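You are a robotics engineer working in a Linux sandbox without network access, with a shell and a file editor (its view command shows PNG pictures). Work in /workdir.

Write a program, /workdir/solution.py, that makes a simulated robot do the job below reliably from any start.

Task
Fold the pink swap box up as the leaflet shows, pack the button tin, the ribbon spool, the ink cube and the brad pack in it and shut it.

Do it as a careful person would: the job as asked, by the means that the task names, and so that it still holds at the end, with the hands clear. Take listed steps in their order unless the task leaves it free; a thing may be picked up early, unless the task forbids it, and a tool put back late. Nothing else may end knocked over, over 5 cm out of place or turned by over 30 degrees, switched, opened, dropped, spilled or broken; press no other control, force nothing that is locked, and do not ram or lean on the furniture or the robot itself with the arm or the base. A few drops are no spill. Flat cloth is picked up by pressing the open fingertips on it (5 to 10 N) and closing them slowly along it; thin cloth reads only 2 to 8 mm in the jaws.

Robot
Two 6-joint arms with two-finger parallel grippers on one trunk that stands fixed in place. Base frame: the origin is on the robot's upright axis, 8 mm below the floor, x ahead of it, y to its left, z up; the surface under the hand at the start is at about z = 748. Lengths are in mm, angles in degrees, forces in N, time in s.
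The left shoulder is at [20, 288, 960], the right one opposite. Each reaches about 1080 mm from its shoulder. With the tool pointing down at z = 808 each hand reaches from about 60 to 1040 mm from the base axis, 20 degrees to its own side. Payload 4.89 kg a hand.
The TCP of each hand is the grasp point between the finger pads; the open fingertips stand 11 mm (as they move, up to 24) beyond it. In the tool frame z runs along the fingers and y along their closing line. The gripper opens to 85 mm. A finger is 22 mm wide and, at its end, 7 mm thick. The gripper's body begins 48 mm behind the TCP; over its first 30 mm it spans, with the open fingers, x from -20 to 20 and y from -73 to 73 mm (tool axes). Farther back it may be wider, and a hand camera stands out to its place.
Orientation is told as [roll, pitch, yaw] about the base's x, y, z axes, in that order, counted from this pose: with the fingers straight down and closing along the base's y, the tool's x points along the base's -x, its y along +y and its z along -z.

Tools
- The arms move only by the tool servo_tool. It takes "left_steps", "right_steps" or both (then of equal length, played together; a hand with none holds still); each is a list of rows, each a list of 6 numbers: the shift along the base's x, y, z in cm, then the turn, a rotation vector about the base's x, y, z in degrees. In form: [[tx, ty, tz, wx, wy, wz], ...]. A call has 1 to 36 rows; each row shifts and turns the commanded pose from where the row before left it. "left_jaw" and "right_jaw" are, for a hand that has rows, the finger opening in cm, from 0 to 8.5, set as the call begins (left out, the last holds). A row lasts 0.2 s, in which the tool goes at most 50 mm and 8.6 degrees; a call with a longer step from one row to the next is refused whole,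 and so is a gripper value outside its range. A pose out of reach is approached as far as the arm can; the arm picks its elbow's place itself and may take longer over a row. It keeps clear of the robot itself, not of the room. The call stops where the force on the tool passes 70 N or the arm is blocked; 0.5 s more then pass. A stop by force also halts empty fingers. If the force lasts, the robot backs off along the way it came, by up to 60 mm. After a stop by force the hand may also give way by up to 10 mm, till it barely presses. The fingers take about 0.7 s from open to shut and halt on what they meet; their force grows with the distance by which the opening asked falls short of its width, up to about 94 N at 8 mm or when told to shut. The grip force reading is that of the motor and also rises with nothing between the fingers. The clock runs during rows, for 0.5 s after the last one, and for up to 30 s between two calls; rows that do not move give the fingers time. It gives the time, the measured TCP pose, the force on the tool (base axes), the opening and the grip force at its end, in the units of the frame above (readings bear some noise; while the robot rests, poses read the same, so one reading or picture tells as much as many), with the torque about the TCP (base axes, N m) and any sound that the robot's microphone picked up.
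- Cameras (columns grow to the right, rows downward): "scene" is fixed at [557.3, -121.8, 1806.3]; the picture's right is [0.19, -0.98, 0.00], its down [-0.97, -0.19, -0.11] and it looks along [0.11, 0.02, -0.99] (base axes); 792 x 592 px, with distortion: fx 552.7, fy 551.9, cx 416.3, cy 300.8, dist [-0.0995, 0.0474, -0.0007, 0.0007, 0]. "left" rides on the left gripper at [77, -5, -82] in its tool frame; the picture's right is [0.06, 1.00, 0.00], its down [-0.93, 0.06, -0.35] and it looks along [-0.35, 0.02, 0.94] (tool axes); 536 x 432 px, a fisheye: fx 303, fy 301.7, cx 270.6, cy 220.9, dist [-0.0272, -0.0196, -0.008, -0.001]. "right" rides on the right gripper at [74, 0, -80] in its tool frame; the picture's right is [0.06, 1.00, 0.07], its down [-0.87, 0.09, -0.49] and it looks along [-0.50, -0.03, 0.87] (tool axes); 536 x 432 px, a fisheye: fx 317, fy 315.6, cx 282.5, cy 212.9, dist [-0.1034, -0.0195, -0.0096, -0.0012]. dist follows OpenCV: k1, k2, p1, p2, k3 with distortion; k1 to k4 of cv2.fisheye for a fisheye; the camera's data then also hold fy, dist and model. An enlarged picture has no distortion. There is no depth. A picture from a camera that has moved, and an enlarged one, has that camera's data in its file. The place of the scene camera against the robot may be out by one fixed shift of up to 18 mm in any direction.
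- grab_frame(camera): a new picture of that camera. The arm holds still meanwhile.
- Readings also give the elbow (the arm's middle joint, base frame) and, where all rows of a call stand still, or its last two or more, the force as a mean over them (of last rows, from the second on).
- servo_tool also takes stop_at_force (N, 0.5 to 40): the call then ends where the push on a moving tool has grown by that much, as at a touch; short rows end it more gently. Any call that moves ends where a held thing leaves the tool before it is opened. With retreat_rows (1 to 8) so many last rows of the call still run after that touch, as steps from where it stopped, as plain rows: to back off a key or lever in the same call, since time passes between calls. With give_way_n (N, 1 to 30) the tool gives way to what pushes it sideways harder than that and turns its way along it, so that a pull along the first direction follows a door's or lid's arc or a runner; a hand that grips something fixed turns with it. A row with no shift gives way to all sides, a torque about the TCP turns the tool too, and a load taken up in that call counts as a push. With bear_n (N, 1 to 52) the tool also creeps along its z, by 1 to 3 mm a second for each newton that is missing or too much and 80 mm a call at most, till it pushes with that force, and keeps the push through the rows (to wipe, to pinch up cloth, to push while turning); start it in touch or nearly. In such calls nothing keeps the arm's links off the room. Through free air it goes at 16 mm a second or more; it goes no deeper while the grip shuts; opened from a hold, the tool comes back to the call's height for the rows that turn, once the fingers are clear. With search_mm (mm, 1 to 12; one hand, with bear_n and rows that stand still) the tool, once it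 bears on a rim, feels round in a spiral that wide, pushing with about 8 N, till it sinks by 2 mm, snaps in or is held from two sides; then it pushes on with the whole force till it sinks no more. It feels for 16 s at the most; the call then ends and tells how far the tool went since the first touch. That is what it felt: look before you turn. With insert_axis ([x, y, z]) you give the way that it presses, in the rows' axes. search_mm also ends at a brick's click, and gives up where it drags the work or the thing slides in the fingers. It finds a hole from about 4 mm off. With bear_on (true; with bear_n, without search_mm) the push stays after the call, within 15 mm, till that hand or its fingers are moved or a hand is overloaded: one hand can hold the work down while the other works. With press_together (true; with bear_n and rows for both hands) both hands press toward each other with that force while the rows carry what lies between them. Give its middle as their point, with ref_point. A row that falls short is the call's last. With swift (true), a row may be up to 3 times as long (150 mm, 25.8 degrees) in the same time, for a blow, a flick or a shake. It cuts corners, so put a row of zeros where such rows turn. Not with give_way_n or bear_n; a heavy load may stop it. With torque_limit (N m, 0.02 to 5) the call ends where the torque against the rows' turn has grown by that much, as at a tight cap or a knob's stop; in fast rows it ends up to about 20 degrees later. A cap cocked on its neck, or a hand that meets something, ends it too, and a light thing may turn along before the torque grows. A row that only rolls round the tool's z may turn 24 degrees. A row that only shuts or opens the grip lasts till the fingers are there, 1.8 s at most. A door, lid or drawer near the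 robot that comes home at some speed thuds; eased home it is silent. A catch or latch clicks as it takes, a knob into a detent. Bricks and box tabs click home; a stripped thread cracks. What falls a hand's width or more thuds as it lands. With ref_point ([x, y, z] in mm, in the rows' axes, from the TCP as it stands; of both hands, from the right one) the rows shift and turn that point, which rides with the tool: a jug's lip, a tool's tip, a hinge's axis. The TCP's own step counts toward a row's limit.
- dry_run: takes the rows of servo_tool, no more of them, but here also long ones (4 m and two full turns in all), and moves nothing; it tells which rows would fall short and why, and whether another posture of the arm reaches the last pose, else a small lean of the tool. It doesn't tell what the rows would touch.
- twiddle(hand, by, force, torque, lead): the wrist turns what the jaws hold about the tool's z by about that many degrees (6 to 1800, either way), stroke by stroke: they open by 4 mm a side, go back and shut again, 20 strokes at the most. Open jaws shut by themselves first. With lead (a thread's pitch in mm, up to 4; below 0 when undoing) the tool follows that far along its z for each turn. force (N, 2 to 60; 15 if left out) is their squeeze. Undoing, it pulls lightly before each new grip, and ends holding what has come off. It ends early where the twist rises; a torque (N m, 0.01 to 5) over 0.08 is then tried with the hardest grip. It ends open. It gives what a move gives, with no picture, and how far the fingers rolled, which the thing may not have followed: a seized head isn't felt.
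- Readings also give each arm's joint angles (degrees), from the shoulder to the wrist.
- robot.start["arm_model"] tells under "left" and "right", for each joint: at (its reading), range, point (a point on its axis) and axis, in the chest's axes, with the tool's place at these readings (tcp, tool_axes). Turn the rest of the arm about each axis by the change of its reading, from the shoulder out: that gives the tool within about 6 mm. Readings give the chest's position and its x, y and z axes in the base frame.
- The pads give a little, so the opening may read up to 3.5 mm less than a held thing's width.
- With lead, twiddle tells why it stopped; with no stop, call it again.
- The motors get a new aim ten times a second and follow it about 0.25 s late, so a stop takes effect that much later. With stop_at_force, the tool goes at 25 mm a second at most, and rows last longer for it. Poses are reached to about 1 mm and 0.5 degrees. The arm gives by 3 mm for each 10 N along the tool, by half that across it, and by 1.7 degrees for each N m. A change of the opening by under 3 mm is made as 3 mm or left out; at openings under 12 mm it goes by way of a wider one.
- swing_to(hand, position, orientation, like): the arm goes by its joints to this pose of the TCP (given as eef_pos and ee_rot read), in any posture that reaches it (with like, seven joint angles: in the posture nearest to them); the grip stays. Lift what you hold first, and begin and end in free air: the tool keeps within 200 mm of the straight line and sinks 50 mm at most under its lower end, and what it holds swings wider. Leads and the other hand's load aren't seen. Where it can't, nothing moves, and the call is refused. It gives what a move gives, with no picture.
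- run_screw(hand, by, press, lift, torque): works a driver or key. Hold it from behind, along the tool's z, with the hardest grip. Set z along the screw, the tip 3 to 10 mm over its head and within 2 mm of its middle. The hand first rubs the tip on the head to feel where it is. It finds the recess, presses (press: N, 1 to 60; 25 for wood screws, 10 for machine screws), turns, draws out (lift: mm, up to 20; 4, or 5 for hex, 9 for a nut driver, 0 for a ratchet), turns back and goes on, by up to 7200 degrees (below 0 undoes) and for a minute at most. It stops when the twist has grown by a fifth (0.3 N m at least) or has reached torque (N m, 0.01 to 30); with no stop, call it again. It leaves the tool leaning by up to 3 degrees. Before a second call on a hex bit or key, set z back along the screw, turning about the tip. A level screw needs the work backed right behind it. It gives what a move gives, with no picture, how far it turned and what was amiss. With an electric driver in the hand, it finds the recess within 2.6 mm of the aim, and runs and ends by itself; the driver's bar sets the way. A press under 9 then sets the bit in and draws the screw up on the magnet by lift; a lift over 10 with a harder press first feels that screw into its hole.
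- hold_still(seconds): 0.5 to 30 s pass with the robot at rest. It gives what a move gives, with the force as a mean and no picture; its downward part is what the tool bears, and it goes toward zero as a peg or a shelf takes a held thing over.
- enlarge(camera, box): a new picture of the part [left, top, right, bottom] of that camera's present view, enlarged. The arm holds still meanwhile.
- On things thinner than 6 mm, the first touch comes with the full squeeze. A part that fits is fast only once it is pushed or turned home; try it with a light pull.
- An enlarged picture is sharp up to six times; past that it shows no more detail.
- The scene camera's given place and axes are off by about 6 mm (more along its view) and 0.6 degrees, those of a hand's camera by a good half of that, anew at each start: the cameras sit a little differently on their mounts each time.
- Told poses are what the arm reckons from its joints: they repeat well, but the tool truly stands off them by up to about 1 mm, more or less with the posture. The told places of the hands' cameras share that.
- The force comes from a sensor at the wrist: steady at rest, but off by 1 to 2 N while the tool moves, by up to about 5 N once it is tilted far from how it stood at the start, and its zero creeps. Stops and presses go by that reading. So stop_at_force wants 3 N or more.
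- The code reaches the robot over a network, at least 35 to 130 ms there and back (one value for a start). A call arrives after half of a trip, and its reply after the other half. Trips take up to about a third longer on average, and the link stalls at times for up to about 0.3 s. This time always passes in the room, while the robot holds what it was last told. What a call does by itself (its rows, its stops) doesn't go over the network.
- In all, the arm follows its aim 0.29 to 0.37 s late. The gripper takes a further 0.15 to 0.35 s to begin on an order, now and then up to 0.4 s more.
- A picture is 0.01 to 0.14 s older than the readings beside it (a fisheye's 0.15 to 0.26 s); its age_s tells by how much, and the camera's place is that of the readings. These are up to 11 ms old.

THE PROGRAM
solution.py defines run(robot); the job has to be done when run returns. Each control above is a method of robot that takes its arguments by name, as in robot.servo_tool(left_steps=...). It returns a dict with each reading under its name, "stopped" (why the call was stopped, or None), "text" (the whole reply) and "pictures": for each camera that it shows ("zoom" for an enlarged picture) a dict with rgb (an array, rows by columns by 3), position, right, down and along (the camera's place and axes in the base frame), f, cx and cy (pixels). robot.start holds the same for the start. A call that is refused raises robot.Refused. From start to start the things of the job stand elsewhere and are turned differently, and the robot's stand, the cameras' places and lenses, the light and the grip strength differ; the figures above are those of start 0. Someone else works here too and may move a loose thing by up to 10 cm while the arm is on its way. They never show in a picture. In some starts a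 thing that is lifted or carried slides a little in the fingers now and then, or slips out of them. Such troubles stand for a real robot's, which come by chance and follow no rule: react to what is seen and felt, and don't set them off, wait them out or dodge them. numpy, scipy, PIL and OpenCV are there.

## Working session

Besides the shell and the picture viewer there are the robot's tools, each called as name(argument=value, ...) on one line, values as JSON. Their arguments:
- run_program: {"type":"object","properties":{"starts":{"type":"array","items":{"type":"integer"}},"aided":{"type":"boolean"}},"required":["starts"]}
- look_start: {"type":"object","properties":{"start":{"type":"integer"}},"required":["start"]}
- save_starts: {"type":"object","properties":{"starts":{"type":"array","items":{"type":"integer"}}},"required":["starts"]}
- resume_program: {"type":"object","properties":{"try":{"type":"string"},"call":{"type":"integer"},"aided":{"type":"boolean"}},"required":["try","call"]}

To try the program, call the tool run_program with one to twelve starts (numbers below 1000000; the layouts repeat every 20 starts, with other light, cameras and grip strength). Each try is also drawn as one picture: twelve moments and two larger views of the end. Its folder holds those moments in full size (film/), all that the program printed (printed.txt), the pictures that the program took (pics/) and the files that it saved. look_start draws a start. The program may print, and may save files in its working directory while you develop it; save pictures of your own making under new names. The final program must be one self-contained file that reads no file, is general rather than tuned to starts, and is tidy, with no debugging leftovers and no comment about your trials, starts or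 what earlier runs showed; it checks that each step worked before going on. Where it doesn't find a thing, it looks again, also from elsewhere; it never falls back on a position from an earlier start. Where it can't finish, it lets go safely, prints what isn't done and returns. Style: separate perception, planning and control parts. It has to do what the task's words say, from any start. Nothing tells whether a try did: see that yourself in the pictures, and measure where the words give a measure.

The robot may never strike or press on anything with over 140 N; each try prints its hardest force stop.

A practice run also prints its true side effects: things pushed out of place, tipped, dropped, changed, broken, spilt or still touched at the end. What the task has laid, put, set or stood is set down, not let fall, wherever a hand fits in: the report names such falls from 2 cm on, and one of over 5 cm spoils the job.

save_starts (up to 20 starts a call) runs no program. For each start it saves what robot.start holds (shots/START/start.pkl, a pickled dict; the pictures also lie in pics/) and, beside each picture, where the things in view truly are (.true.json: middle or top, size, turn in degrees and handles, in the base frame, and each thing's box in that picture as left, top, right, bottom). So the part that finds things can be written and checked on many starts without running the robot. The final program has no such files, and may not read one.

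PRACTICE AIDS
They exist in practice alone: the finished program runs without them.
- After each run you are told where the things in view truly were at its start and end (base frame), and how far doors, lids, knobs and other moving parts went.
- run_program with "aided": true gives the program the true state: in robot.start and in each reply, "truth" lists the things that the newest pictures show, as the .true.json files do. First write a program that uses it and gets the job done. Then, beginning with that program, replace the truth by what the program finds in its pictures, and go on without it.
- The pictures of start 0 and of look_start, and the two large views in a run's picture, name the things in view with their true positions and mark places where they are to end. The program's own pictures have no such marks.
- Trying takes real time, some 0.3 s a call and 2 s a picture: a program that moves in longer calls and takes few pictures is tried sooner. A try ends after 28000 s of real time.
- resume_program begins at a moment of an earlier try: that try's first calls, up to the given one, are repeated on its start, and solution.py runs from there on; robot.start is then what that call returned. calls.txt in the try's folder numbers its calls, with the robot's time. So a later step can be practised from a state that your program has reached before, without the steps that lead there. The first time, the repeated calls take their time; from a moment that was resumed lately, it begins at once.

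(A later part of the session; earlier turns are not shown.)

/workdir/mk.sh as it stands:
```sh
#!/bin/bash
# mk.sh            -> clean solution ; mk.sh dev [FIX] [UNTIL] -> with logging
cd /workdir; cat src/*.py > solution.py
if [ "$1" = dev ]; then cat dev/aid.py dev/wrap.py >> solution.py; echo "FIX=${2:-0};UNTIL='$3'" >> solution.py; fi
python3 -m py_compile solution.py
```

```bash
cd /workdir && cat src/30_routes.py
```

```text
# ======================================================================================
# Planning: the fingers' routes
# ======================================================================================
# A route maps names to legs in the order in which they run. Creases spring back by about
# two fifths, so each one is bent well past square and held there for some seconds.

Leg = namedtuple("Leg", "poses gap stride swing dwell push limit", defaults=(45.0, 8.0, 0.0, 0.0, 0.0))
ACROSS = turn(Z, 90)
UPRIGHT = {"back wall": 90.0, "lid": 0.0}
LID_AT_REST = {"back wall": 25.0, "lid": 14.0}
TUCK = steps(60.0, 76.0, 2.0)
SLOTS = dict(zip(SUPPLIES, itertools.product((-1, 1), (-25.0, 39.0))))


def touch(frame, point, facing=np.eye(4), spot=(0.0, 0.0, 0.0), gap=0.0):
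    """The tool pose that puts a spot of the fingers on a point of the frame.

    The spot is counted from the middle of the fingertips, with y along the closing line and z
    toward the wrist; facing turns these axes against the frame's.
    """
    return frame @ shift(*point) @ facing @ shift(-spot[0], -spot[1], fingertip(gap) - spot[2]) @ DOWN


def above(pose, height):
    return shift(z=height) @ pose


def behind(pose, distance):
    return pose @ shift(z=-distance)


def sweep(hinge, facing, radius, angles, along=0.0):
    """Poses in which the shut fingertips push a panel's outer face round its hinge."""
    poses = []
    for angle in angles:
        panel = hinge @ turn(Y, -angle)
        corner = np.clip(5 * facing[:3, :3].T @ panel[:3, 2], -1, 1) * (HALF_WIDTH, THICKNESS, 0)
        poses.append(touch(np.eye(4), carry(panel, (radius, along, -CARD / 2)), facing, corner))
    return poses


def bearing_of(frame):
    return turn(Z, atan2(frame[1, 0], frame[0, 0]))


def walk_route(floor, length, gap, roll, hand):
    """Get a flat edge off the table: one finger rubs it up, the other takes it over from below.

    Returns the legs and a function that places the second finger's corner in the hinge's plane.
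    """
    half, skew, push = gap / 2 + THICKNESS, 5.0 * 74 / (gap + 14), 4.5
    rise = 2 * half * sin(roll) + 0.6
    edge = np.sqrt(length ** 2 - rise ** 2) - push

    def pose(point, yaw, tip, finger, up=0.0):
        facing = turn(Z, hand * yaw) @ turn(X, hand * tip)
        return touch(floor, point, facing, (-HALF_WIDTH, hand * finger * half, up), gap)

    def first(out, height, yaw=skew, tip=0.0):
        return pose((out, hand * half, height), yaw, tip, 1)

    def second(out, height, up=0.0, level=False):
        return pose((out, spot[1], height), *((0, 0) if level else (-skew, roll)), -1, up)

    spot = edge, hand * half * (1 - 2 * cos(roll)), 0.6
    return {
        "near": Leg([first(length + 5, 95), first(length + 5, 6)], gap),
        "land": Leg([first(length + 5, -2)] * 2, gap, 3.0, push=3.5),
        "slide": Leg([first(length - push, -2)] * 2, gap, 3.0, push=7.0),
        "rub": Leg([first(edge, rise, skew, roll), first(edge, rise, 0, roll), second(edge, 0.6)],
                   gap, 4.0, 2.5),
    }, second


def side_routes(box, name, bend, dwell):
    hinge, fold = box.hinge(name), box.folds[name]
    floor, facing = hinge @ shift(z=-CARD / 2), bearing_of(hinge)
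    ahead = sweep(hinge, facing, 40, steps(max(30, fold - 25), bend, 16))
    back = sweep(hinge, facing, 40, steps(bend - 17, 70, 20))
    finish = {"bend": Leg(ahead, 0.0, dwell=dwell), "leave": Leg(back + [above(back[-1], 60)], 0.0)}
    beside = touch(floor, (60, 0, 10))
    if fold > 20:
        yield {"near": Leg([above(beside, 85), beside], 0.0), **finish}
        return
    for hand in (1, -1):
        route, finger = walk_route(floor, PANELS[name].length, 60.0, 4.5, hand)
        arc = [finger(46 * cos(angle), 46 * sin(angle) - 5) for angle in (20, 30, 45, 60)]
        yield {**route, "raise": Leg(arc, 60.0, 8.0), "regrip": Leg([beside] * 2, 0.0), **finish}


def ear_routes(box, name, bend):
    """Sweep an upright ear round with the flank of the shut fingers.

    Its tip must not dip into the creases under it, so the side is first eased outward, and the
    fingers push low down and climb as they go.
    """
    side = PANELS[name].parent
    hinge = box.folded({side: 90.0}).hinge(name)
    end = -np.sign(hinge[2, 1])

    def easing(facing, angle):
        return touch(np.eye(4), carry(box.hinge(side) @ turn(Y, -angle), (42, 62 * end, 12)), facing)

    def pushing(facing, angle):
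        ear = hinge @ turn(Y, -angle)
        height = np.interp(angle, (-60, 0, 100), (16, 8, 28))
        flank = 12.5 + (50 - height) * max(facing[:3, 2] @ ear[:3, 2], 0)
        return touch(np.eye(4), carry(ear, (45, -height * end, -CARD / 2 - flank)), facing)

    for (lean, toward), yaw in itertools.product(((18, 40), (18, 0), (18, 75), (8, 30), (0, 0)), (0, 90)):
        facing = bearing_of(box.hinge(side)) @ tilt(lean, toward * end) @ turn(Z, yaw)
        ease = [easing(facing, angle) for angle in (112, 80, 86)]
        ahead = [pushing(facing, angle) for angle in steps(box.folds[name] - 22, bend, 16)]
        back = [pushing(facing, angle) for angle in steps(bend - 20, 68, 25)]
        yield {"near": Leg([above(ease[0], 60), *ease, above(ease[-1], 28), above(ahead[0], 58), ahead[0]], 0.0, 30.0),
               "bend": Leg(ahead[1:], 0.0, dwell=5.0, limit=12.0),
               "leave": Leg(back + [above(back[-1], 70)], 0.0)}


def front_raise_routes(box):
    floor = box.hinge("front wall") @ shift(z=-CARD / 2)
    over = [(53.5, 74), (30.5, 86), (2.5, 90), (-21.5, 84), (-35.5, 70), (-40.5, 56)]
    for hand in (1, -1):
        route, finger = walk_route(floor, 104.0, 42.0, 8.0, hand)
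        arc = [finger(*point) for point in ((93.5, 14), (86.5, 28), (76.5, 48))]
        roll = [finger(*point, level=True) for point in over]
        yield {**route,
               "raise": Leg(arc + roll, 42.0, 12.0, 4.0, 3.0),
               "leave": Leg(roll[-2:0:-1] + [finger(70, 80, level=True), finger(75, 125, level=True)],
                            42.0, 22.0)}


def front_lock_routes(box):
    """Roll the wall top and the inner wall over the ears, and clasp them with the tabs over their slots.

    The tabs would wedge on the base under a plain squeeze, so the hand rocks to lift them on.
    """
    def astride(out, height, lean=0.0, gap=0.0):
        return touch(box.hinge("front wall"), (out, aside, height - CARD / 2), tilt(lean) @ ACROSS,
                     (0, gap / 2, 0), gap)

    def spot(wall, over):
        top = min(97, max(over / 2, over - 10))
        out, height = box.folded(dict(zip(FRONT, (wall, top, over - top)))).reach("inner wall", 35)
        return out + CARD / 2 * sin(wall + over), height - 0.5

    def clasping(over, lean):
        out, height = spot(90, over)
        gap = (1 - out) / cos(lean) + 30 * max(-sin(lean), 0)
        return Leg([astride(out + 1, height, lean, gap)] * 2, gap)

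    for aside in (-30, 30):
        bends = (45, 42), (60, 55), (75, 70), (88, 85), (90, 100), (90, 112)
        if box.folds["front wall"] > 80:
            bends = bends[-1:]
            near = Leg([above(astride(*spot(*bends[0]), 20, 52), 110)], 52.0)
        elif box.folds["inner wall"] < 30:
            out = 45 + max(box.reach("inner wall")[0], 0)
            near = Leg([astride(out, height, 20, 52) for height in (135, 78)], 52.0)
        else:
            way, bends = ((-5, 145), (-5, 76), (-57, 75)), bends[3:]
            near = Leg([astride(*point, 32, 70) for point in way], 70.0, 15.0)
        rock = zip(np.linspace(-9, -4, 11), np.clip(np.linspace(-13, 13, 11), -9, 8))
        yield {"near": near,
               "roll": Leg([astride(*spot(*bend), 20, 52) for bend in bends], 52.0, 10.0),
               "turn": clasping(132, 6),
               "clasp": clasping(150, -8),
               "rock": Leg([astride(out, 24, lean) for out, lean in rock] + [astride(-3.3, 23)], 0.0),
               "squeeze": Leg([astride(-3.3, 23)] * 2, 0.0),
               "ease": Leg([astride(-3.3, 23)] * 5, 9.0),
               "open": Leg([astride(out, 23) for out in (-3.3, -3.3, -3.3, -12, -20)], OPEN),
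               "leave": Leg([astride(-20, 135)], OPEN, 25.0)}


def back_routes(box):
    """Lift the flap's edge on an arc that draws in, since the card bends at two creases on the way."""
    floor, (out, height) = box.hinge("back wall") @ shift(z=-CARD / 2), box.reach("flap")
    way = ((8, 243), (15, 244), (25, 243.5), (35, 242), (50, 239), (65, 234), (76, 229), (85, 225), (93, 222))
    for hand in (1, -1):
        route, finger = walk_route(floor, 245.8, 60.0, 12.0, hand)
        arc = [finger(radius * cos(angle), radius * sin(angle), 14) for angle, radius in way
               if radius * cos(angle) < out - 4]
        if height > 20:
            route = {"near": Leg([finger(out + 14, height + 80), finger(out + 14, height, 16)], 60.0)}
        yield {**route,
               "raise": Leg(arc, 60.0, 20.0, 4.0, 2.0),
               "leave": Leg(arc[-2:-6:-1] + [finger(215, 135), finger(245, 150), finger(245, 220)], 60.0)}


def wall_share(box):
    """The part of the lid's swing that the back wall's crease takes; the lid's own takes the rest."""
    wall, lid = box.folds["back wall"], box.folds["lid"]
    return np.clip(wall / max(wall + lid, 1), 0.25, 0.85)


def lid_raised(box, angle):
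    wall = wall_share(box) * angle
    return box.folded({"back wall": wall, "lid": angle - wall})


def lid_upright(box, wall):
    return box.folded({"back wall": wall, "lid": 90 - wall, "flap": 0.0})


def lid_routes(box):
    """Push the half-raised lid upright with one open finger and pinch it from above."""
    hinge, rest = box.hinge("back wall"), box.folds["back wall"] + box.folds["lid"]

    def hooking(angle, clear=0.0):
        out, height = lid_raised(box, angle).reach("flap")
        return touch(hinge, (out + clear, 0, height), ACROSS, (0, -OPEN / 2, 25), OPEN)

    out, height = lid_raised(box, 90).reach("lid", 132)
    hold = touch(hinge, (out, 0, height - CARD / 2), ACROSS)
    yield {"near": Leg([above(hooking(rest, 14), 75), hooking(rest, 14)], OPEN),
           "raise": Leg([hooking(angle) for angle in steps(rest, 79, 8)], OPEN, 25.0),
           "narrow": Leg([above(hold, 35)] * 3, 16.0, 4.0),
           "lower": Leg([hold], 16.0, 12.0),
           "pinch": Leg([hold] * 3, 0.0)}


def wall_arc(box, pose, fold):
    """Poses in which the pinched lid stays upright while it leads the back wall round to a fold."""
    grip = inverse(box.sheet("lid")) @ pose
    return [lid_upright(box, wall).sheet("lid") @ grip for wall in steps(box.folds["back wall"], fold, 15)[1:]]


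def lid_release_route(box, pose):
    back = box.hinge("back wall")[:3, 0]
    way = [shift(*(out * back + up * Z)) @ pose for out, up in ((25, 30), (70, 35), (90, 110))]
    return {"open": Leg([pose] * 3, OPEN), "leave": Leg(way, OPEN, 20.0)}


def slide_routes(box, move):
    """Take the box by a raised side and slide it over the table."""
    for name, lean in itertools.product(SIDES, (0, 20, -20)):
        if box.folds[name] > 75:
            start = touch(box.hinge(name), (0, 0, 28), tilt(lean, 90) @ ACROSS)
            end = shift(*move) @ start
            yield {"near": Leg([above(start, 90), start], 40.0, 30.0),
                   "pinch": Leg([start] * 3, 0.0),
                   "slide": Leg([end], 0.0, 15.0),
                   "open": Leg([end] * 3, 40.0),
                   "leave": Leg([above(end, 90)], 40.0)}


def spin_leg(box, pose, yaw, move):
    """Slide the held box, then turn it about the middle of its base."""
    grip = inverse(box.pose) @ pose
    return Leg([box.moved(*move[:2], part).pose @ grip for part in steps(0, yaw, 7.9)], 0.0, 15.0)


def wing_routes(box, name):
    hinge, bend = box.hinge(name), 162
    for lean in (55, 65):
        facing = bearing_of(hinge) @ tilt(lean) @ ACROSS
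        ahead = sweep(hinge, facing, 34, steps(box.folds[name] - 40, bend, 16))
        back = sweep(hinge, facing, 34, steps(bend - 20, 70, 25))
        yield {"near": Leg([behind(ahead[0], 90), ahead[0]], 0.0),
               "bend": Leg(ahead[1:], 0.0, dwell=5.0, limit=14.0),
               "leave": Leg(back + [behind(back[-1], 110)], 0.0)}


def flap_bend_route(box, pose):
    """Slide the pinch up from the lid to the flap and break the flap's crease by swinging the lid back."""
    names, pinch = ("back wall", "lid", "flap"), above(pose, 33)
    grip = inverse(box.sheet("flap")) @ pinch

    def swing(first, last):
        return [box.folded(dict(zip(names, folds))).sheet("flap") @ grip
                for folds in np.linspace(first, last, 14)]

    bent, eased = (19, 4, 120), (74, 6, 60)
    back = swing(bent, eased)[1::2] + swing(eased, (38, 14, 66))[4::3]
    return {"loosen": Leg([pose] * 2, 12.0),
            "slide": Leg([pinch], 12.0, 12.0),
            "pinch": Leg([pinch] * 3, 0.0),
            "bend": Leg(swing([box.folds[name] for name in names], bent), 0.0, dwell=4.0),
            "back": Leg(back, 0.0),
            "open": Leg(back[-1:] * 2, 60.0),
            "leave": Leg([behind(back[-1], 80)], 60.0)}


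def shut_routes(box):
    """Swing the lid over with one open finger, so that the other comes to stand behind the back wall.

    The wings pass over the back ears only while that wall stands. So the finger first pushes close
    above the lid's crease, which brings the wall up ahead of the lid.
    """
    back, rest = box.hinge("back wall"), box.folds["back wall"] + box.folds["lid"]

    def hooking(angle, clear=0.0):
        out, height = lid_raised(box, angle).reach("lid")
        return touch(back, (out + clear, 0, height), tilt(15) @ ACROSS, (0, OPEN / 2 + 12, 24), OPEN)

    def pushing(wall, fold, reach, lean):
        lid = inverse(back) @ box.folded({"back wall": wall}).hinge("lid") @ turn(Y, -fold)
        point = carry(lid, (reach, 0, -CARD / 2))
        return touch(back, point, tilt(lean) @ ACROSS, (0, OPEN / 2 + THICKNESS, 0), OPEN)

    def astride(fold):
        lean = np.interp(fold, (45, TUCK[0], 90), (50, 38, 9))
        return pushing(90, fold, ((OPEN + THICKNESS) * cos(lean) - 3) / sin(fold), lean)

    wall = 90 * wall_share(box)
    low = wall, 90 - wall, max(60 - PANELS["back wall"].length * sin(wall), 18), 28
    rise = [hooking(angle) for angle in steps(min(rest, 75), 80, 9)] + [pushing(wall, 82 - wall, 80, 28)]
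    over = [pushing(*state) for state in np.linspace(low, (88, 42, low[2] + 14, 28), 7)]
    down = [astride(fold) for fold in steps(TUCK[-1], 90, 3)]
    away = [shift(*(out * back[:3, 0] + up * Z)) @ down[-1] for out, up in ((8, 25), (90, 130))]
    yield {"near": Leg([above(hooking(rest, 18), 110), hooking(rest, 18)], OPEN),
           "raise": Leg(rise + over[:1], OPEN, 22.0),
           "swing": Leg(over + [astride(fold) for fold in steps(45, TUCK[0], 5)], OPEN, limit=16.0),
           "enter": Leg([astride(fold) for fold in TUCK], OPEN),
           "down": Leg(down, OPEN, limit=18.0),
           "leave": Leg(away, OPEN, 30.0)}


def tuck_route(box, hold):
    """From its hold on the front wall, the other hand bends the flap in and leads it behind that wall."""
    facing = hold @ DOWN
    facing[:3, 3] = 0
    aside = carry(inverse(box.pose) @ hold, (0, 0, fingertip(0)))[0]

    def pushing(lid, flaps):
        return sweep(box.folded({"back wall": 88.5, "lid": lid + 1.5}).hinge("flap"), facing, 27, flaps, -aside)

    lead = [pushing(lid, [124])[0] for lid in TUCK]
    press = touch(box.pose, (aside, -52, 53), turn(Z, -box.place[3]) @ facing)
    away = shift(*(-22 * box.pose[:3, 1] + 12 * Z)) @ lead[-1]
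    return {"near": Leg([behind(hold, 30), behind(hold, 70), *pushing(TUCK[0], [box.folds["flap"] - 25])], 0.0),
            "bend": Leg(pushing(TUCK[0], steps(box.folds["flap"] - 10, 124, 10)), 0.0),
            "enter": Leg(lead, 0.0),
            "away": Leg([away, above(away, 35)], 0.0, 15.0),
            "press": Leg([above(press, 30), above(press, 8), above(press, 3), above(press, -3)], 0.0, 30.0),
            "leave": Leg([above(press, 10), behind(press, 120)], 0.0)}


def base_holds(box, bearings=range(0, 360, 45)):
    """Poses in which shut fingertips stand on the base, leaning toward one of the bearings."""
    grid = itertools.product((-42, 0, 42), (-36, 0, 36), (18, 28, 38), bearings, range(0, 360, 90))
    return np.array([touch(box.pose, (x, y, CARD + sin(lean) * (THICKNESS if roll % 180 else HALF_WIDTH)),
                           turn(Z, toward) @ tilt(lean) @ turn(Z, roll))
                     for x, y, lean, toward, roll in grid])


def tab_press(box, hold):
    """A hold on the base, moved to the wall top at the end toward which the hand leans."""
    local = inverse(box.pose) @ hold
    x, y, _ = carry(local, fingertip(0) * Z)
    return box.pose @ shift(-62 * np.sign(local[0, 2]) - x, -76 - y, 50.2) @ local


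def wall_holds(box):
    """Poses in which the end of the shut fingers bears on the front wall's outer top edge."""
    grid = itertools.product((-20, 0, 20), (36, 42), (0, 180))
    return np.array([touch(box.pose, (x, -83, 53), turn(Z, -90) @ tilt(lean) @ ACROSS, (0, -2, 0)) @ turn(Z, roll)
                     for x, lean, roll in grid])


def slot(box, name):
    """Where a supply is to stand in the box, clear of the wings and the flap."""
    side, row = SLOTS[name]
    return box.pose @ shift(side * (52 - SUPPLIES[name].width / 2), row, CARD)


def grips(box, item):
    """Pairs of poses in which to take a supply and to set it down in its slot."""
    kind = SUPPLIES[item.name]
    turns = range(0, 360, 30 if kind.round else 90 if kind.width == kind.length else 180)
    for cant, lean, yaw, facing in itertools.product((0, 10, -10), (0, 13, -13, 26, -26), turns, (90, 270)):
        grip = touch(np.eye(4), (0, 0, 3.5 + HALF_WIDTH * abs(sin(lean))), tilt(lean), gap=kind.width)
        take = shift(*item.place) @ turn(Z, item.yaw + yaw) @ turn(X, cant) @ grip
        yield above(take, 30 * abs(sin(cant))), slot(box, item.name) @ turn(Z, facing) @ grip
```

```bash
cd /workdir && cat src/40_plan.py src/50_rig.py src/55_eyes.py; ./mk.sh dev && echo built
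```

```text
# ======================================================================================
# Planning: which hand does what, and in which posture
# ======================================================================================

Stage = namedtuple("Stage", "score worker route hold")
AMPLE = 40.0
HOVER = 100.0
ASIDE = 440.0


def flipped(route):
    return {name: leg._replace(poses=[pose @ turn(Z, 180) for pose in leg.poses])
            for name, leg in route.items()}


def corrected(route, correction):
    return {name: leg._replace(poses=[correction @ pose for pose in leg.poses])
            for name, leg in route.items()}


def either_way(routes):
    return [variant for route in routes for variant in (route, flipped(route))]


def hover(hold):
    return behind(above(hold, 15), HOVER)


def poses_of(route):
    return np.array([pose for leg in route.values() for pose in leg.poses])


def apart(centres, radii, others, other_radii):
    """For each set of balls (sets x balls x 3), its distance from the other balls."""
    gaps = np.full(len(centres), np.inf)
    for radius in np.unique(other_radii):
        tree = cKDTree(others[..., other_radii == radius, :].reshape(-1, 3))
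        near = tree.query(centres, distance_upper_bound=radius + radii.max() + 2 * AMPLE)[0]
        gaps = np.minimum(gaps, (near - radii - radius).reshape(len(centres), -1).min(axis=1))
    return gaps


def comfort(*margins):
    """One score from several margins: mainly the worst, which is below 0 if the plan fails."""
    margins = np.array(np.broadcast_arrays(*margins), float)
    return np.minimum(margins.min(axis=0), AMPLE) + 0.05 * (np.minimum(margins, 2 * AMPLE) - 2 * AMPLE).mean(axis=0)


def stagger(arms, tracks):
    """The clearance between two moving arms, and by how many rows the right should lag for it."""
    (left, radii), (right, _) = (arms[hand].balls(tracks[hand], 60.0) for hand in HANDS)
    gaps = np.array([apart(right, radii, balls, radii) for balls in left])
    rows = np.arange(-len(right), len(left) + len(right))

    def clearance(lag):
        passing = gaps[np.clip(rows, 0, len(left) - 1), np.clip(rows - lag, 0, len(right) - 1)]
        return min(passing.min(), 30) - abs(lag) / 10

    return max((clearance(lag), lag) for lag in range(-len(right), len(left) + 1))


class Planner:
    def __init__(self, arms):
        self.arms = arms
        self.leaflet = self.obstacles = self.outlines = self.ground = self.aisle = None

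    def furnish(self, box, leaflet, board, ground):
        """Take note of the leaflet, which leans back from its foot, the loaded board and the table.

        There may be a wall beside the table, so the arms should not swing out much beyond these.
        """
        foot, rim = (np.pad(along_outline(outline, 12.0), ((0, 0), (0, 1)), constant_values=box.place[2])
                     for outline in (leaflet, board))
        slope = Z + 0.45 * unit(foot.mean(axis=0) * (1, 1, 0))
        self.leaflet = np.vstack([foot + height * slope for height in range(0, 300, 12)])
        self.obstacles = cKDTree(np.vstack([self.leaflet, rim + 15 * Z]))
        self.outlines = [(leaflet, 35.0), (board, 0.0)]
        self.ground = ground
        self.aisle = min(ground[:, 1].min() - 130, -590), max(ground[:, 1].max() + 130, 590)

    def admit_to_board(self):
        self.obstacles = cKDTree(self.leaflet)

    def park(self, hand, table, aside=210.0):
        """A pose near the trunk, out of the scene camera's way."""
        return shift(400, aside * self.arms[hand].mirror[1], table + 310) @ tilt(15, 180) @ DOWN

    def home(self, hand, place, back=190.0, height=295.0):
        """A pose above everything on the table from which the hand's camera looks at a place."""
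        arm = self.arms[hand]
        way = arm.shoulder[:2] - place[:2]
        stand = shift(max(back, np.linalg.norm(way) - 780), -50 * arm.mirror[1], height)
        poses = (shift(*place[:3]) @ turn(Z, atan2(way[1], way[0]) - aside * arm.mirror[1]) @ stand
                 for aside in range(0, 181, 5))
        pose = next(pose for pose in poses if np.linalg.norm(pose[:2, 3] - arm.shoulder[:2]) > 330)
        if abs(pose[1, 3]) > 470 and back > 200:
            return self.home(hand, place, back - 20, height)
        return pose @ tilt(15) @ turn(Z, 180) @ DOWN

    def nearest(self, place):
        return min(HANDS, key=lambda hand: np.linalg.norm(self.arms[hand].shoulder - place[:3]))

    def overhead(self, hand, place, yaw, height=230.0):
        """An upright pose over a place; at yaw 0 the camera is on the shoulder's side."""
        way = place[:2] - self.arms[hand].shoulder[:2]
        return shift(*place[:3]) @ shift(z=height) @ turn(Z, atan2(way[1], way[0]) + yaw) @ DOWN

    def room(self, centres, radii, table):
        """How far each set of balls keeps from the obstacles, the aisle's sides and the table top."""
        things = self.obstacles.query(centres, distance_upper_bound=200)[0] - radii
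        sides = np.minimum(centres[..., 1] - self.aisle[0], self.aisle[1] - centres[..., 1]) - radii
        height = (centres[..., 2] - radii - table)[..., FINGER_BALLS:]
        margins = 2 * things, AMPLE + sides / 2, 4 * height
        return np.min([margin.reshape(len(centres), -1).min(axis=1) for margin in margins], axis=0)

    def judge(self, hand, route, table):
        """A route's margins to the arm's limits and to the room, and the balls that it sweeps."""
        arm, poses = self.arms[hand], poses_of(route)
        parts = [arm.balls(leg.poses, leg.gap) for leg in route.values()]
        centres, radii = np.vstack([centres for centres, _ in parts]), parts[0][1]
        return 2 * arm.ease(poses), self.room(centres[None], radii, table)[0], centres, radii

    def pair(self, box, routes, holds, keep_off, workers=HANDS, sequel=None):
        """The best way for one hand to run one of the routes while the other takes one of the holds.

        sequel(box, hold) gives a pose that the holding hand must be able to take next.
        """
        best = Stage(-np.inf, None, None, None)
        later = [[sequel(box, hold) for hold in holds]] if sequel else []
        paths = np.stack([hover(holds), (hover(holds) + holds) / 2, holds, *later], axis=1)
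        card = cKDTree(keep_off)
        for worker in workers:
            arm = self.arms[OTHER[worker]]
            centres, radii = arm.balls(paths, 0.0)
            ease, room = 2 * arm.ease(paths), self.room(centres, radii, box.place[2])
            free = 3 * (card.query(centres[:, :3, :HAND_BALLS], distance_upper_bound=90)[0] - radii[:HAND_BALLS]).min(axis=(1, 2))
            usable = np.argsort(-comfort(ease, room, free))[:400]
            for route in routes:
                reach, space, swept, sizes = self.judge(worker, route, box.place[2])
                if min(reach, space) < best.score:
                    continue
                gaps = apart(centres[usable, 2:], radii, swept, sizes)
                gaps = np.minimum(gaps, apart(centres[usable, :2], radii, swept[[0, 1, -1]], sizes))
                scores = comfort(reach, space, ease[usable], room[usable], free[usable], gaps)
                scores -= 20 * (1 + holds[usable, 2, 2])
                if scores.max() > best.score + 2:
                    stage = Stage(scores.max(), worker, route, holds[usable[scores.argmax()]])
                    stage = stage._replace(score=min(stage.score, 10 + self.crossing(box, stage)))
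                    best = max(best, stage, key=lambda option: option.score)
        return best

    def crossing(self, box, stage):
        """The clearance between the arms on their ways from their lookouts to a stage and back."""
        clearances = []
        for pose in poses_of(stage.route)[[0, -1]]:
            goals = {stage.worker: pose, OTHER[stage.worker]: hover(stage.hold)}
            tracks = {hand: [self.home(hand, box.place)] for hand in HANDS}
            for hand, track in tracks.items():
                track += self.arms[hand].glide(track[0], goals[hand], 7)
            clearances.append(stagger(self.arms, tracks)[0])
        return min(clearances)

    def beside(self, box, routes, worker, other):
        """The best of the routes for one hand while the other stands at a given pose."""
        centres, radii = self.arms[OTHER[worker]].balls([other], 0.0)
        stages = []
        for route in routes:
            reach, space, swept, sizes = self.judge(worker, route, box.place[2])
            score = comfort(reach, space, apart(centres, radii, swept, sizes)[0])
            stages.append(Stage(score, worker, route, None))
        return max(stages, key=lambda stage: stage.score)

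    def passage(self, box, hand, goal, other):
        """The margin of a hand's way in to a goal, past the box and the other hand."""
        arm = self.arms[hand]
        centres, radii = arm.balls(arm.glide(self.home(hand, box.place, 330), goal, 12), 30.0)
        card = (cKDTree(box.points()).query(centres)[0] - radii).min()
        return 15 + 2 * min(card, apart(*self.arms[OTHER[hand]].balls([other], 0.0), centres, radii)[0])

    def spin(self, box, hand, pose, move, rate):
        """The turn of the held box that suits the next work best; rate(box, pose) yields its margins."""
        best = -np.inf, 0
        for yaw in sorted(range(-300, 301, 15), key=abs):
            leg, cost = spin_leg(box, pose, yaw, move), abs(yaw) / 40
            reach, score, _, _ = self.judge(hand, {"spin": leg}, box.place[2])
            if reach <= 0 or AMPLE - cost <= best[0]:
                continue
            for margin in rate(box.moved(*move[:2], yaw), leg.poses[-1]):
                score = min(score, margin)
                if score - cost <= best[0]:
                    break
            best = max(best, (score - cost, yaw))
        return best[1]

    def card_room(self, box):
        """The margin by which the open box keeps off the leaflet and from over the supplies."""
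        points = box.raised_points()
        return min(2 * (self.obstacles.query(points)[0].min() - 8), outside(self.outlines[-1][0], points).min() - 25)

    def roomier(self, box, edges=(), choices=(), radius=125.0):
        """The shift of the box that leaves room round it and at some panels' edges.

        It also brings one route out of each of the choices within a hand's reach.
        """
        moves = level_grid(np.zeros(3), 210, 15).reshape(-1, 3)
        moves = moves[(outside(self.ground, box.place[:3] + moves) < -60) | ~moves.any(axis=1)]
        zones = np.vstack([carry(box.hinge(name), circle(1.0) * (25, 50, 0) + (PANELS[name].length + 8) * X)
                           for name in edges] + [carry(box.pose, circle(radius))])
        card, places = box.points()[::2], box.place[:3] + moves
        margins = [(-outside(self.ground, places) - 45) / 2]
        for outline, keep in self.outlines:
            margins.append(2 * (outside(outline, zones + moves[:, None]).min(axis=1) - keep))
            now = min(outside(outline, card).min(), 12.0)
            passing = [outside(outline, card + part * moves[:, None]).min(axis=1) for part in (0.2, 0.4, 0.7, 1.0)]
            margins.append(AMPLE + 10 * np.minimum(np.min(passing, axis=0) - now + 1, 0))
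        strain = 0.0
        for arm in self.arms.values():
            far = np.linalg.norm((places - arm.shoulder)[:, :2], axis=1)
            near = np.linalg.norm((zones + moves[:, None] - arm.shoulder)[..., :2], axis=-1).min(axis=1)
            strain += np.maximum(far - 780, 0) + np.maximum(390 - near, 0)
        shifts = np.array([shift(*move) for move in moves])[:, None]
        for routes in choices:
            margins.append(np.max([1.5 * arm.ease(shifts @ poses_of(route))
                                   for route in either_way(routes) for arm in self.arms.values()], axis=0))
        return moves[np.argmax(comfort(*margins) - strain / 3 - np.linalg.norm(moves, axis=1) / 8 - 4 * moves.any(axis=1))]

    def fetch(self, box, item, others):
        """The best way to carry a supply into the box, low over whatever lies between."""
        things = np.vstack([box.raised_points()] + [item_points(other) for other in others])
        near, plan = cKDTree(things), cKDTree(things[:, :2])
        width, best = SUPPLIES[item.name].width, Stage(-np.inf, None, None, None)
        fingers = [(x, side * (width / 2 + y), 12) for x in (-8, 0, 8) for y in (10, 15) for side in (-1, 1)]
        for (take, put), hand in itertools.product(grips(box, item), HANDS):
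            cost = 150 * (1 + take[2, 2]) + 6 * (hand != self.nearest(item.place))
            if AMPLE - cost <= best.score or self.arms[hand].ease([[take], [put]]).min() < 0:
                continue
            way = [take] + self.arms[hand].glide(take, put, int(np.linalg.norm((put - take)[:3, 3]) / 25) + 3)
            under = plan.query_ball_point([pose[:2, 3] for pose in way], 80.0)
            way = [above(pose, (things[k, 2] - item.place[2]).max(initial=10) + 10 + take[2, 3] - pose[2, 3])
                   for pose, k in zip(way, under)]
            high = shift(*(50 * unit(self.arms[hand].shoulder - take[:3, 3]) + 80 * Z))
            route = {"near": Leg([high @ behind(take, HOVER), behind(take, HOVER)], OPEN),
                     "take": Leg([behind(take, 30), take], width + 18),
                     "carry": Leg(way, width),
                     "put": Leg([put], width),
                     "leave": Leg([behind(put, HOVER), high @ behind(put, HOVER)], OPEN)}
            reach, space, swept, sizes = self.judge(hand, route, box.place[2])
            body = 3 * (near.query(swept, distance_upper_bound=120)[0] - sizes)[:, FINGER_BALLS:].min()
            gap = 4 * (near.query(carry(take, fingers))[0].min() - 5)
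            parked = self.arms[OTHER[hand]].balls([self.park(OTHER[hand], box.place[2], ASIDE)], OPEN)
            score = comfort(reach, space, body, gap, apart(*parked, swept, sizes)[0]) - cost - np.linalg.norm(difference(take, put)[1]) / 40
            if score > best.score:
                best = Stage(score, hand, route, None)
        return best


# ======================================================================================
# Control: the robot
# ======================================================================================

class Rig:
    """Moves the hands through poses and keeps the newest readings."""

    ROWS = 36
    GIVE = 0.4
    CLEAR = 280.0

    def __init__(self, robot):
        self.robot, self.now, self.heard = robot, robot.start, ""
        self.arms = {hand: Arm(hand, robot.start) for hand in HANDS}
        self.aims = {hand: self.pose(hand) for hand in HANDS}

    def pose(self, hand):
        pose = shift(*self.now[hand + "_eef_pos"])
        pose[:3, :3] = Rotation.from_euler("xyz", self.now[hand + "_ee_rot"], degrees=True).as_matrix()
        return pose @ DOWN

    def force(self, hand):
        return np.array(self.now[hand + "_ft_force"], float)

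    def gap(self, hand):
        return float(self.now[hand + "_opening"])

    def balls(self):
        parts = [self.arms[hand].balls(self.pose(hand), self.gap(hand)) for hand in HANDS]
        return np.vstack([centres for centres, _ in parts]), np.hstack([radii for _, radii in parts])

    def note(self, reply):
        self.now = reply
        self.heard += "".join(line for line in reply["text"].splitlines() if "heard" in line)

    def wait(self, seconds):
        self.note(self.robot.hold_still(seconds=seconds))

    def play(self, tracks, jaws=None, **options):
        """Run one row for each pose."""
        jaws = {hand + "_jaw": gap / 10 for hand, gap in (jaws or {}).items()}
        count = max(map(len, tracks.values()))
        tracks = {hand: track + track[-1:] * (count - len(track)) for hand, track in tracks.items()}
        done = 0
        while done < count:
            part = {hand: [self.aims[hand]] + track[done:done + self.ROWS]
                    for hand, track in tracks.items()}
            rows = {hand + "_steps": [[*(move / 10).tolist(), *spin.tolist()]
                                      for move, spin in map(difference, poses, poses[1:])]
                    for hand, poses in part.items()}
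            self.note(self.robot.servo_tool(**rows, **jaws, **options))
            stopped, short = self.now["stopped"], "out of reach" in self.now["text"]
            if stopped or short:
                return self.recover(stopped, {hand: track[done:] for hand, track in tracks.items()})
            self.aims.update({hand: poses[-1] for hand, poses in part.items()})
            done += self.ROWS

    def recover(self, stopped, tracks):
        """A call also ends when a panel slips off the fingers; then the rest of it is still run."""
        rest = {hand: [self.aims[hand]] for hand in HANDS}
        for hand in HANDS:
            load = self.force(hand) * (np.linalg.norm(self.force(hand)) > 8)
            self.aims[hand] = shift(*(-self.GIVE * load)) @ self.pose(hand)
        if "left the tool" not in self.now["text"]:
            raise Blocked(stopped or "a pose was out of reach")
        row = re.search(r"stopped in row (\d+)", self.now["text"])
        for hand, track in tracks.items():
            rest[hand] = track[min(int(row[1]) if row else self.ROWS, len(track)) - 1:]
        self.move(rest)

    def move(self, paths, jaws=None, stride=45.0, swing=8.0, **options):
        """Lead each hand through its poses, by at most stride mm and swing degrees a row."""
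        tracks = {}
        for hand, path in paths.items():
            tracks[hand] = []
            for start, end in zip([self.aims[hand], *path], path):
                move, spin = difference(start, end)
                count = int(max(np.linalg.norm(move) / stride, np.linalg.norm(spin) / swing)) + 1
                for k in np.arange(1, count + 1) / count:
                    pose = turn(spin, k) @ start
                    pose[:3, 3] = start[:3, 3] + k * move
                    tracks[hand].append(pose)
        self.play(tracks, jaws, **options)

    def travel(self, goals, jaws=None, swift=True):
        """Go through free air, then take the measured poses as the commanded ones."""
        stride, swing = (70.0, 16.0) if swift else (40.0, 7.0)
        tracks = {}
        for hand, goal in goals.items():
            way = [self.aims[hand]] + self.arms[hand].glide(self.aims[hand], goal, 12)
            longest = np.linalg.norm(list(map(difference, way, way[1:])), axis=-1).max(axis=0)
            count = int(12 * (longest / (stride, swing)).max()) + 1
            tracks[hand] = self.arms[hand].glide(self.aims[hand], goal, count) + [goal]
        if len(tracks) == 2:
            _, lag = stagger(self.arms, {hand: [self.aims[hand]] + tracks[hand] for hand in HANDS})
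            tracks = {hand: [self.aims[hand]] * delay + tracks[hand] for hand, delay in zip(HANDS, (-lag, lag))}
        self.play(tracks, jaws, **({"swift": True} if swift else {}))
        for hand in goals:
            self.aims[hand] = self.pose(hand)

    def jaws(self, hand, gap, rows=2):
        self.play({hand: [self.aims[hand]] * rows}, {hand: gap})

    def feel(self, hand, way, unloaded, push):
        """Inch along a way till the hand pushes about as hard as wanted; gives the shift made."""
        start = self.aims[hand]
        for _ in range(2):
            missing = push - (unloaded - self.force(hand)) @ way
            if abs(missing) > 1.5:
                self.move({hand: [shift(*(way * np.clip(0.6 * missing, -2, 2))) @ self.aims[hand]] * 2})
        if (unloaded - self.force(hand)) @ way < 1.0:
            self.move({hand: [start]})
        return (self.aims[hand] - start)[:3, 3]

    def follow(self, hand, route, *names):
        """Run the named legs of a route, or all of them."""
        offset = np.zeros(3)
        for leg in (route[name] for name in names or route):
            start, unloaded = self.aims[hand], self.force(hand)
            poses = [shift(*offset) @ pose for pose in leg.poses]
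            guard = {"stop_at_force": leg.limit} if leg.limit else {}
            self.move({hand: poses}, {hand: leg.gap}, leg.stride, leg.swing, **guard)
            if leg.push:
                offset += self.feel(hand, unit((poses[-1] - start)[:3, 3]), unloaded, leg.push)
            if leg.dwell:
                self.wait(leg.dwell)

    def press(self, hand, pose, force):
        """Come down on something and bear on it by the arm's own springiness."""
        unloaded, depth = self.force(hand), self.GIVE * force
        self.move({hand: [above(pose, height) for height in (8, 3, -2, -depth / 2, -depth, -depth)]}, {hand: 0.0})
        for _ in range(2):
            missing = force - (self.force(hand) - unloaded)[2]
            if missing > 0.2 * force:
                depth += 1.2 * self.GIVE * min(missing, force / 2)
                self.move({hand: [above(pose, -depth)] * 2})
        if not 0.4 * force < (self.force(hand) - unloaded)[2] < force + 25:
            raise Blocked("the holding hand did not meet the card where it was seen")

    def tow(self, hand, way, force):
        """Follow a way as much higher or lower as keeps up an upward pull; gives its true end."""
        unloaded, lift = self.force(hand), self.GIVE * force
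        for pose in way + way[-1:]:
            self.move({hand: [above(pose, lift)] * 2}, stride=8.0)
            lift += self.GIVE * np.clip(force - (unloaded - self.force(hand))[2], -10, force)
        return above(way[-1], lift - self.GIVE * force)

    def relax(self, hand, force):
        """Bear on only lightly."""
        depth = self.pose(hand)[2, 3] - self.aims[hand][2, 3]
        self.move({hand: [above(self.aims[hand], depth - self.GIVE * force)]})

    def lower(self, hand, pose, force):
        """Go slowly toward a pose; tells whether a touch ended the move."""
        try:
            self.play({hand: [pose]}, stop_at_force=force)
        except Blocked:
            return True
        return False

    def holding(self, hand):
        return self.now[hand + "_grasp_force"] > 8.0

    def grip(self, hand, width):
        """Narrow the jaws step by step, so that they squeeze no harder than they need to."""
        for gap in np.arange(width + 1.5, width - 9, -3.1):
            self.jaws(hand, gap, 3)
            if self.holding(hand):
                return
        raise Blocked("the fingers closed on nothing")

    def retrace(self, hand, way):
        """Go back along the part of a way that the hand has come."""
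        reached = np.linalg.norm((np.array(way) - self.aims[hand])[:, :3, 3], axis=1).argmin()
        self.move({hand: way[reached::-1]})

    def set_down(self, hand, pose):
        """Lower what the hand holds till it stands, let go and draw the fingers off it."""
        if not self.holding(hand):
            raise Blocked("the thing slipped out of the fingers")
        self.move({hand: [above(pose, 14)]}, stride=20.0)
        self.lower(hand, above(pose, -5), 4.0)
        self.jaws(hand, self.gap(hand) + 8, 3)
        self.move({hand: [behind(pose, 20), behind(pose, 65)]})

    def withdraw(self, table, hands=HANDS):
        """Let go of any card, back off and rise; a hand that pins the box down goes last."""
        for hand in sorted(hands, key=lambda hand: self.force(hand)[2]):
            height = self.aims[hand][2, 3] - table
            if height < self.CLEAR:
                with contextlib.suppress(Blocked):
                    self.jaws(hand, OPEN if height > 120 else min(self.gap(hand) + 14, OPEN), 3)
                    clear = behind(self.aims[hand], 90)
                    self.move({hand: [clear, above(clear, max(table + self.CLEAR - clear[2, 3], 0))]}, stride=25.0)


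class Eyes:
    """Takes pictures, and keeps what has been learnt of each camera's mount and colour cast."""

    def __init__(self, rig):
        self.rig, pictures = rig, rig.now["pictures"]
        self.mounts = {camera: np.zeros(6) for camera in pictures}
        self.pinks = {camera: np.array([0.3, 0.05], np.float32) for camera in pictures}
        self.first = {camera: self.view(camera, picture) for camera, picture in pictures.items()}
        self.first_poses = {hand: rig.pose(hand) for hand in HANDS}

    def view(self, camera, picture):
        view = View(camera, picture, self.rig.balls(), self.mounts)
        view.tell_pink(self.pinks[camera])
        return view

    def grab(self, camera, points=None):
        """A new picture, enlarged round the points if any are given and they are in sight."""
        if points is not None:
            first = self.first[camera]
            if camera in HANDS:
                points = carry(self.first_poses[camera] @ inverse(self.rig.pose(camera)), points)
            pixels = np.clip(first.project(points), 0, first.clear.shape[::-1]).astype(int)
            if np.ptp(pixels, axis=0).min() > 60:
                box = [*pixels.min(axis=0).tolist(), *pixels.max(axis=0).tolist()]
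                return self.view(camera, self.rig.robot.enlarge(camera=camera, box=box)["pictures"]["zoom"])
        return self.view(camera, self.rig.robot.grab_frame(camera=camera)["pictures"][camera])

    def learn_pink(self, box, views):
        points = box.points()
        for camera in self.pinks:
            own = [view for view in views if view.camera == camera]
            samples = np.vstack([view.sample(view.chroma, points)[view.shows(points)] for view in own])
            if len(samples) > 50:
                self.pinks[camera] = np.median(samples, axis=0)
            for view in own:
                view.tell_pink(self.pinks[camera])


built
```

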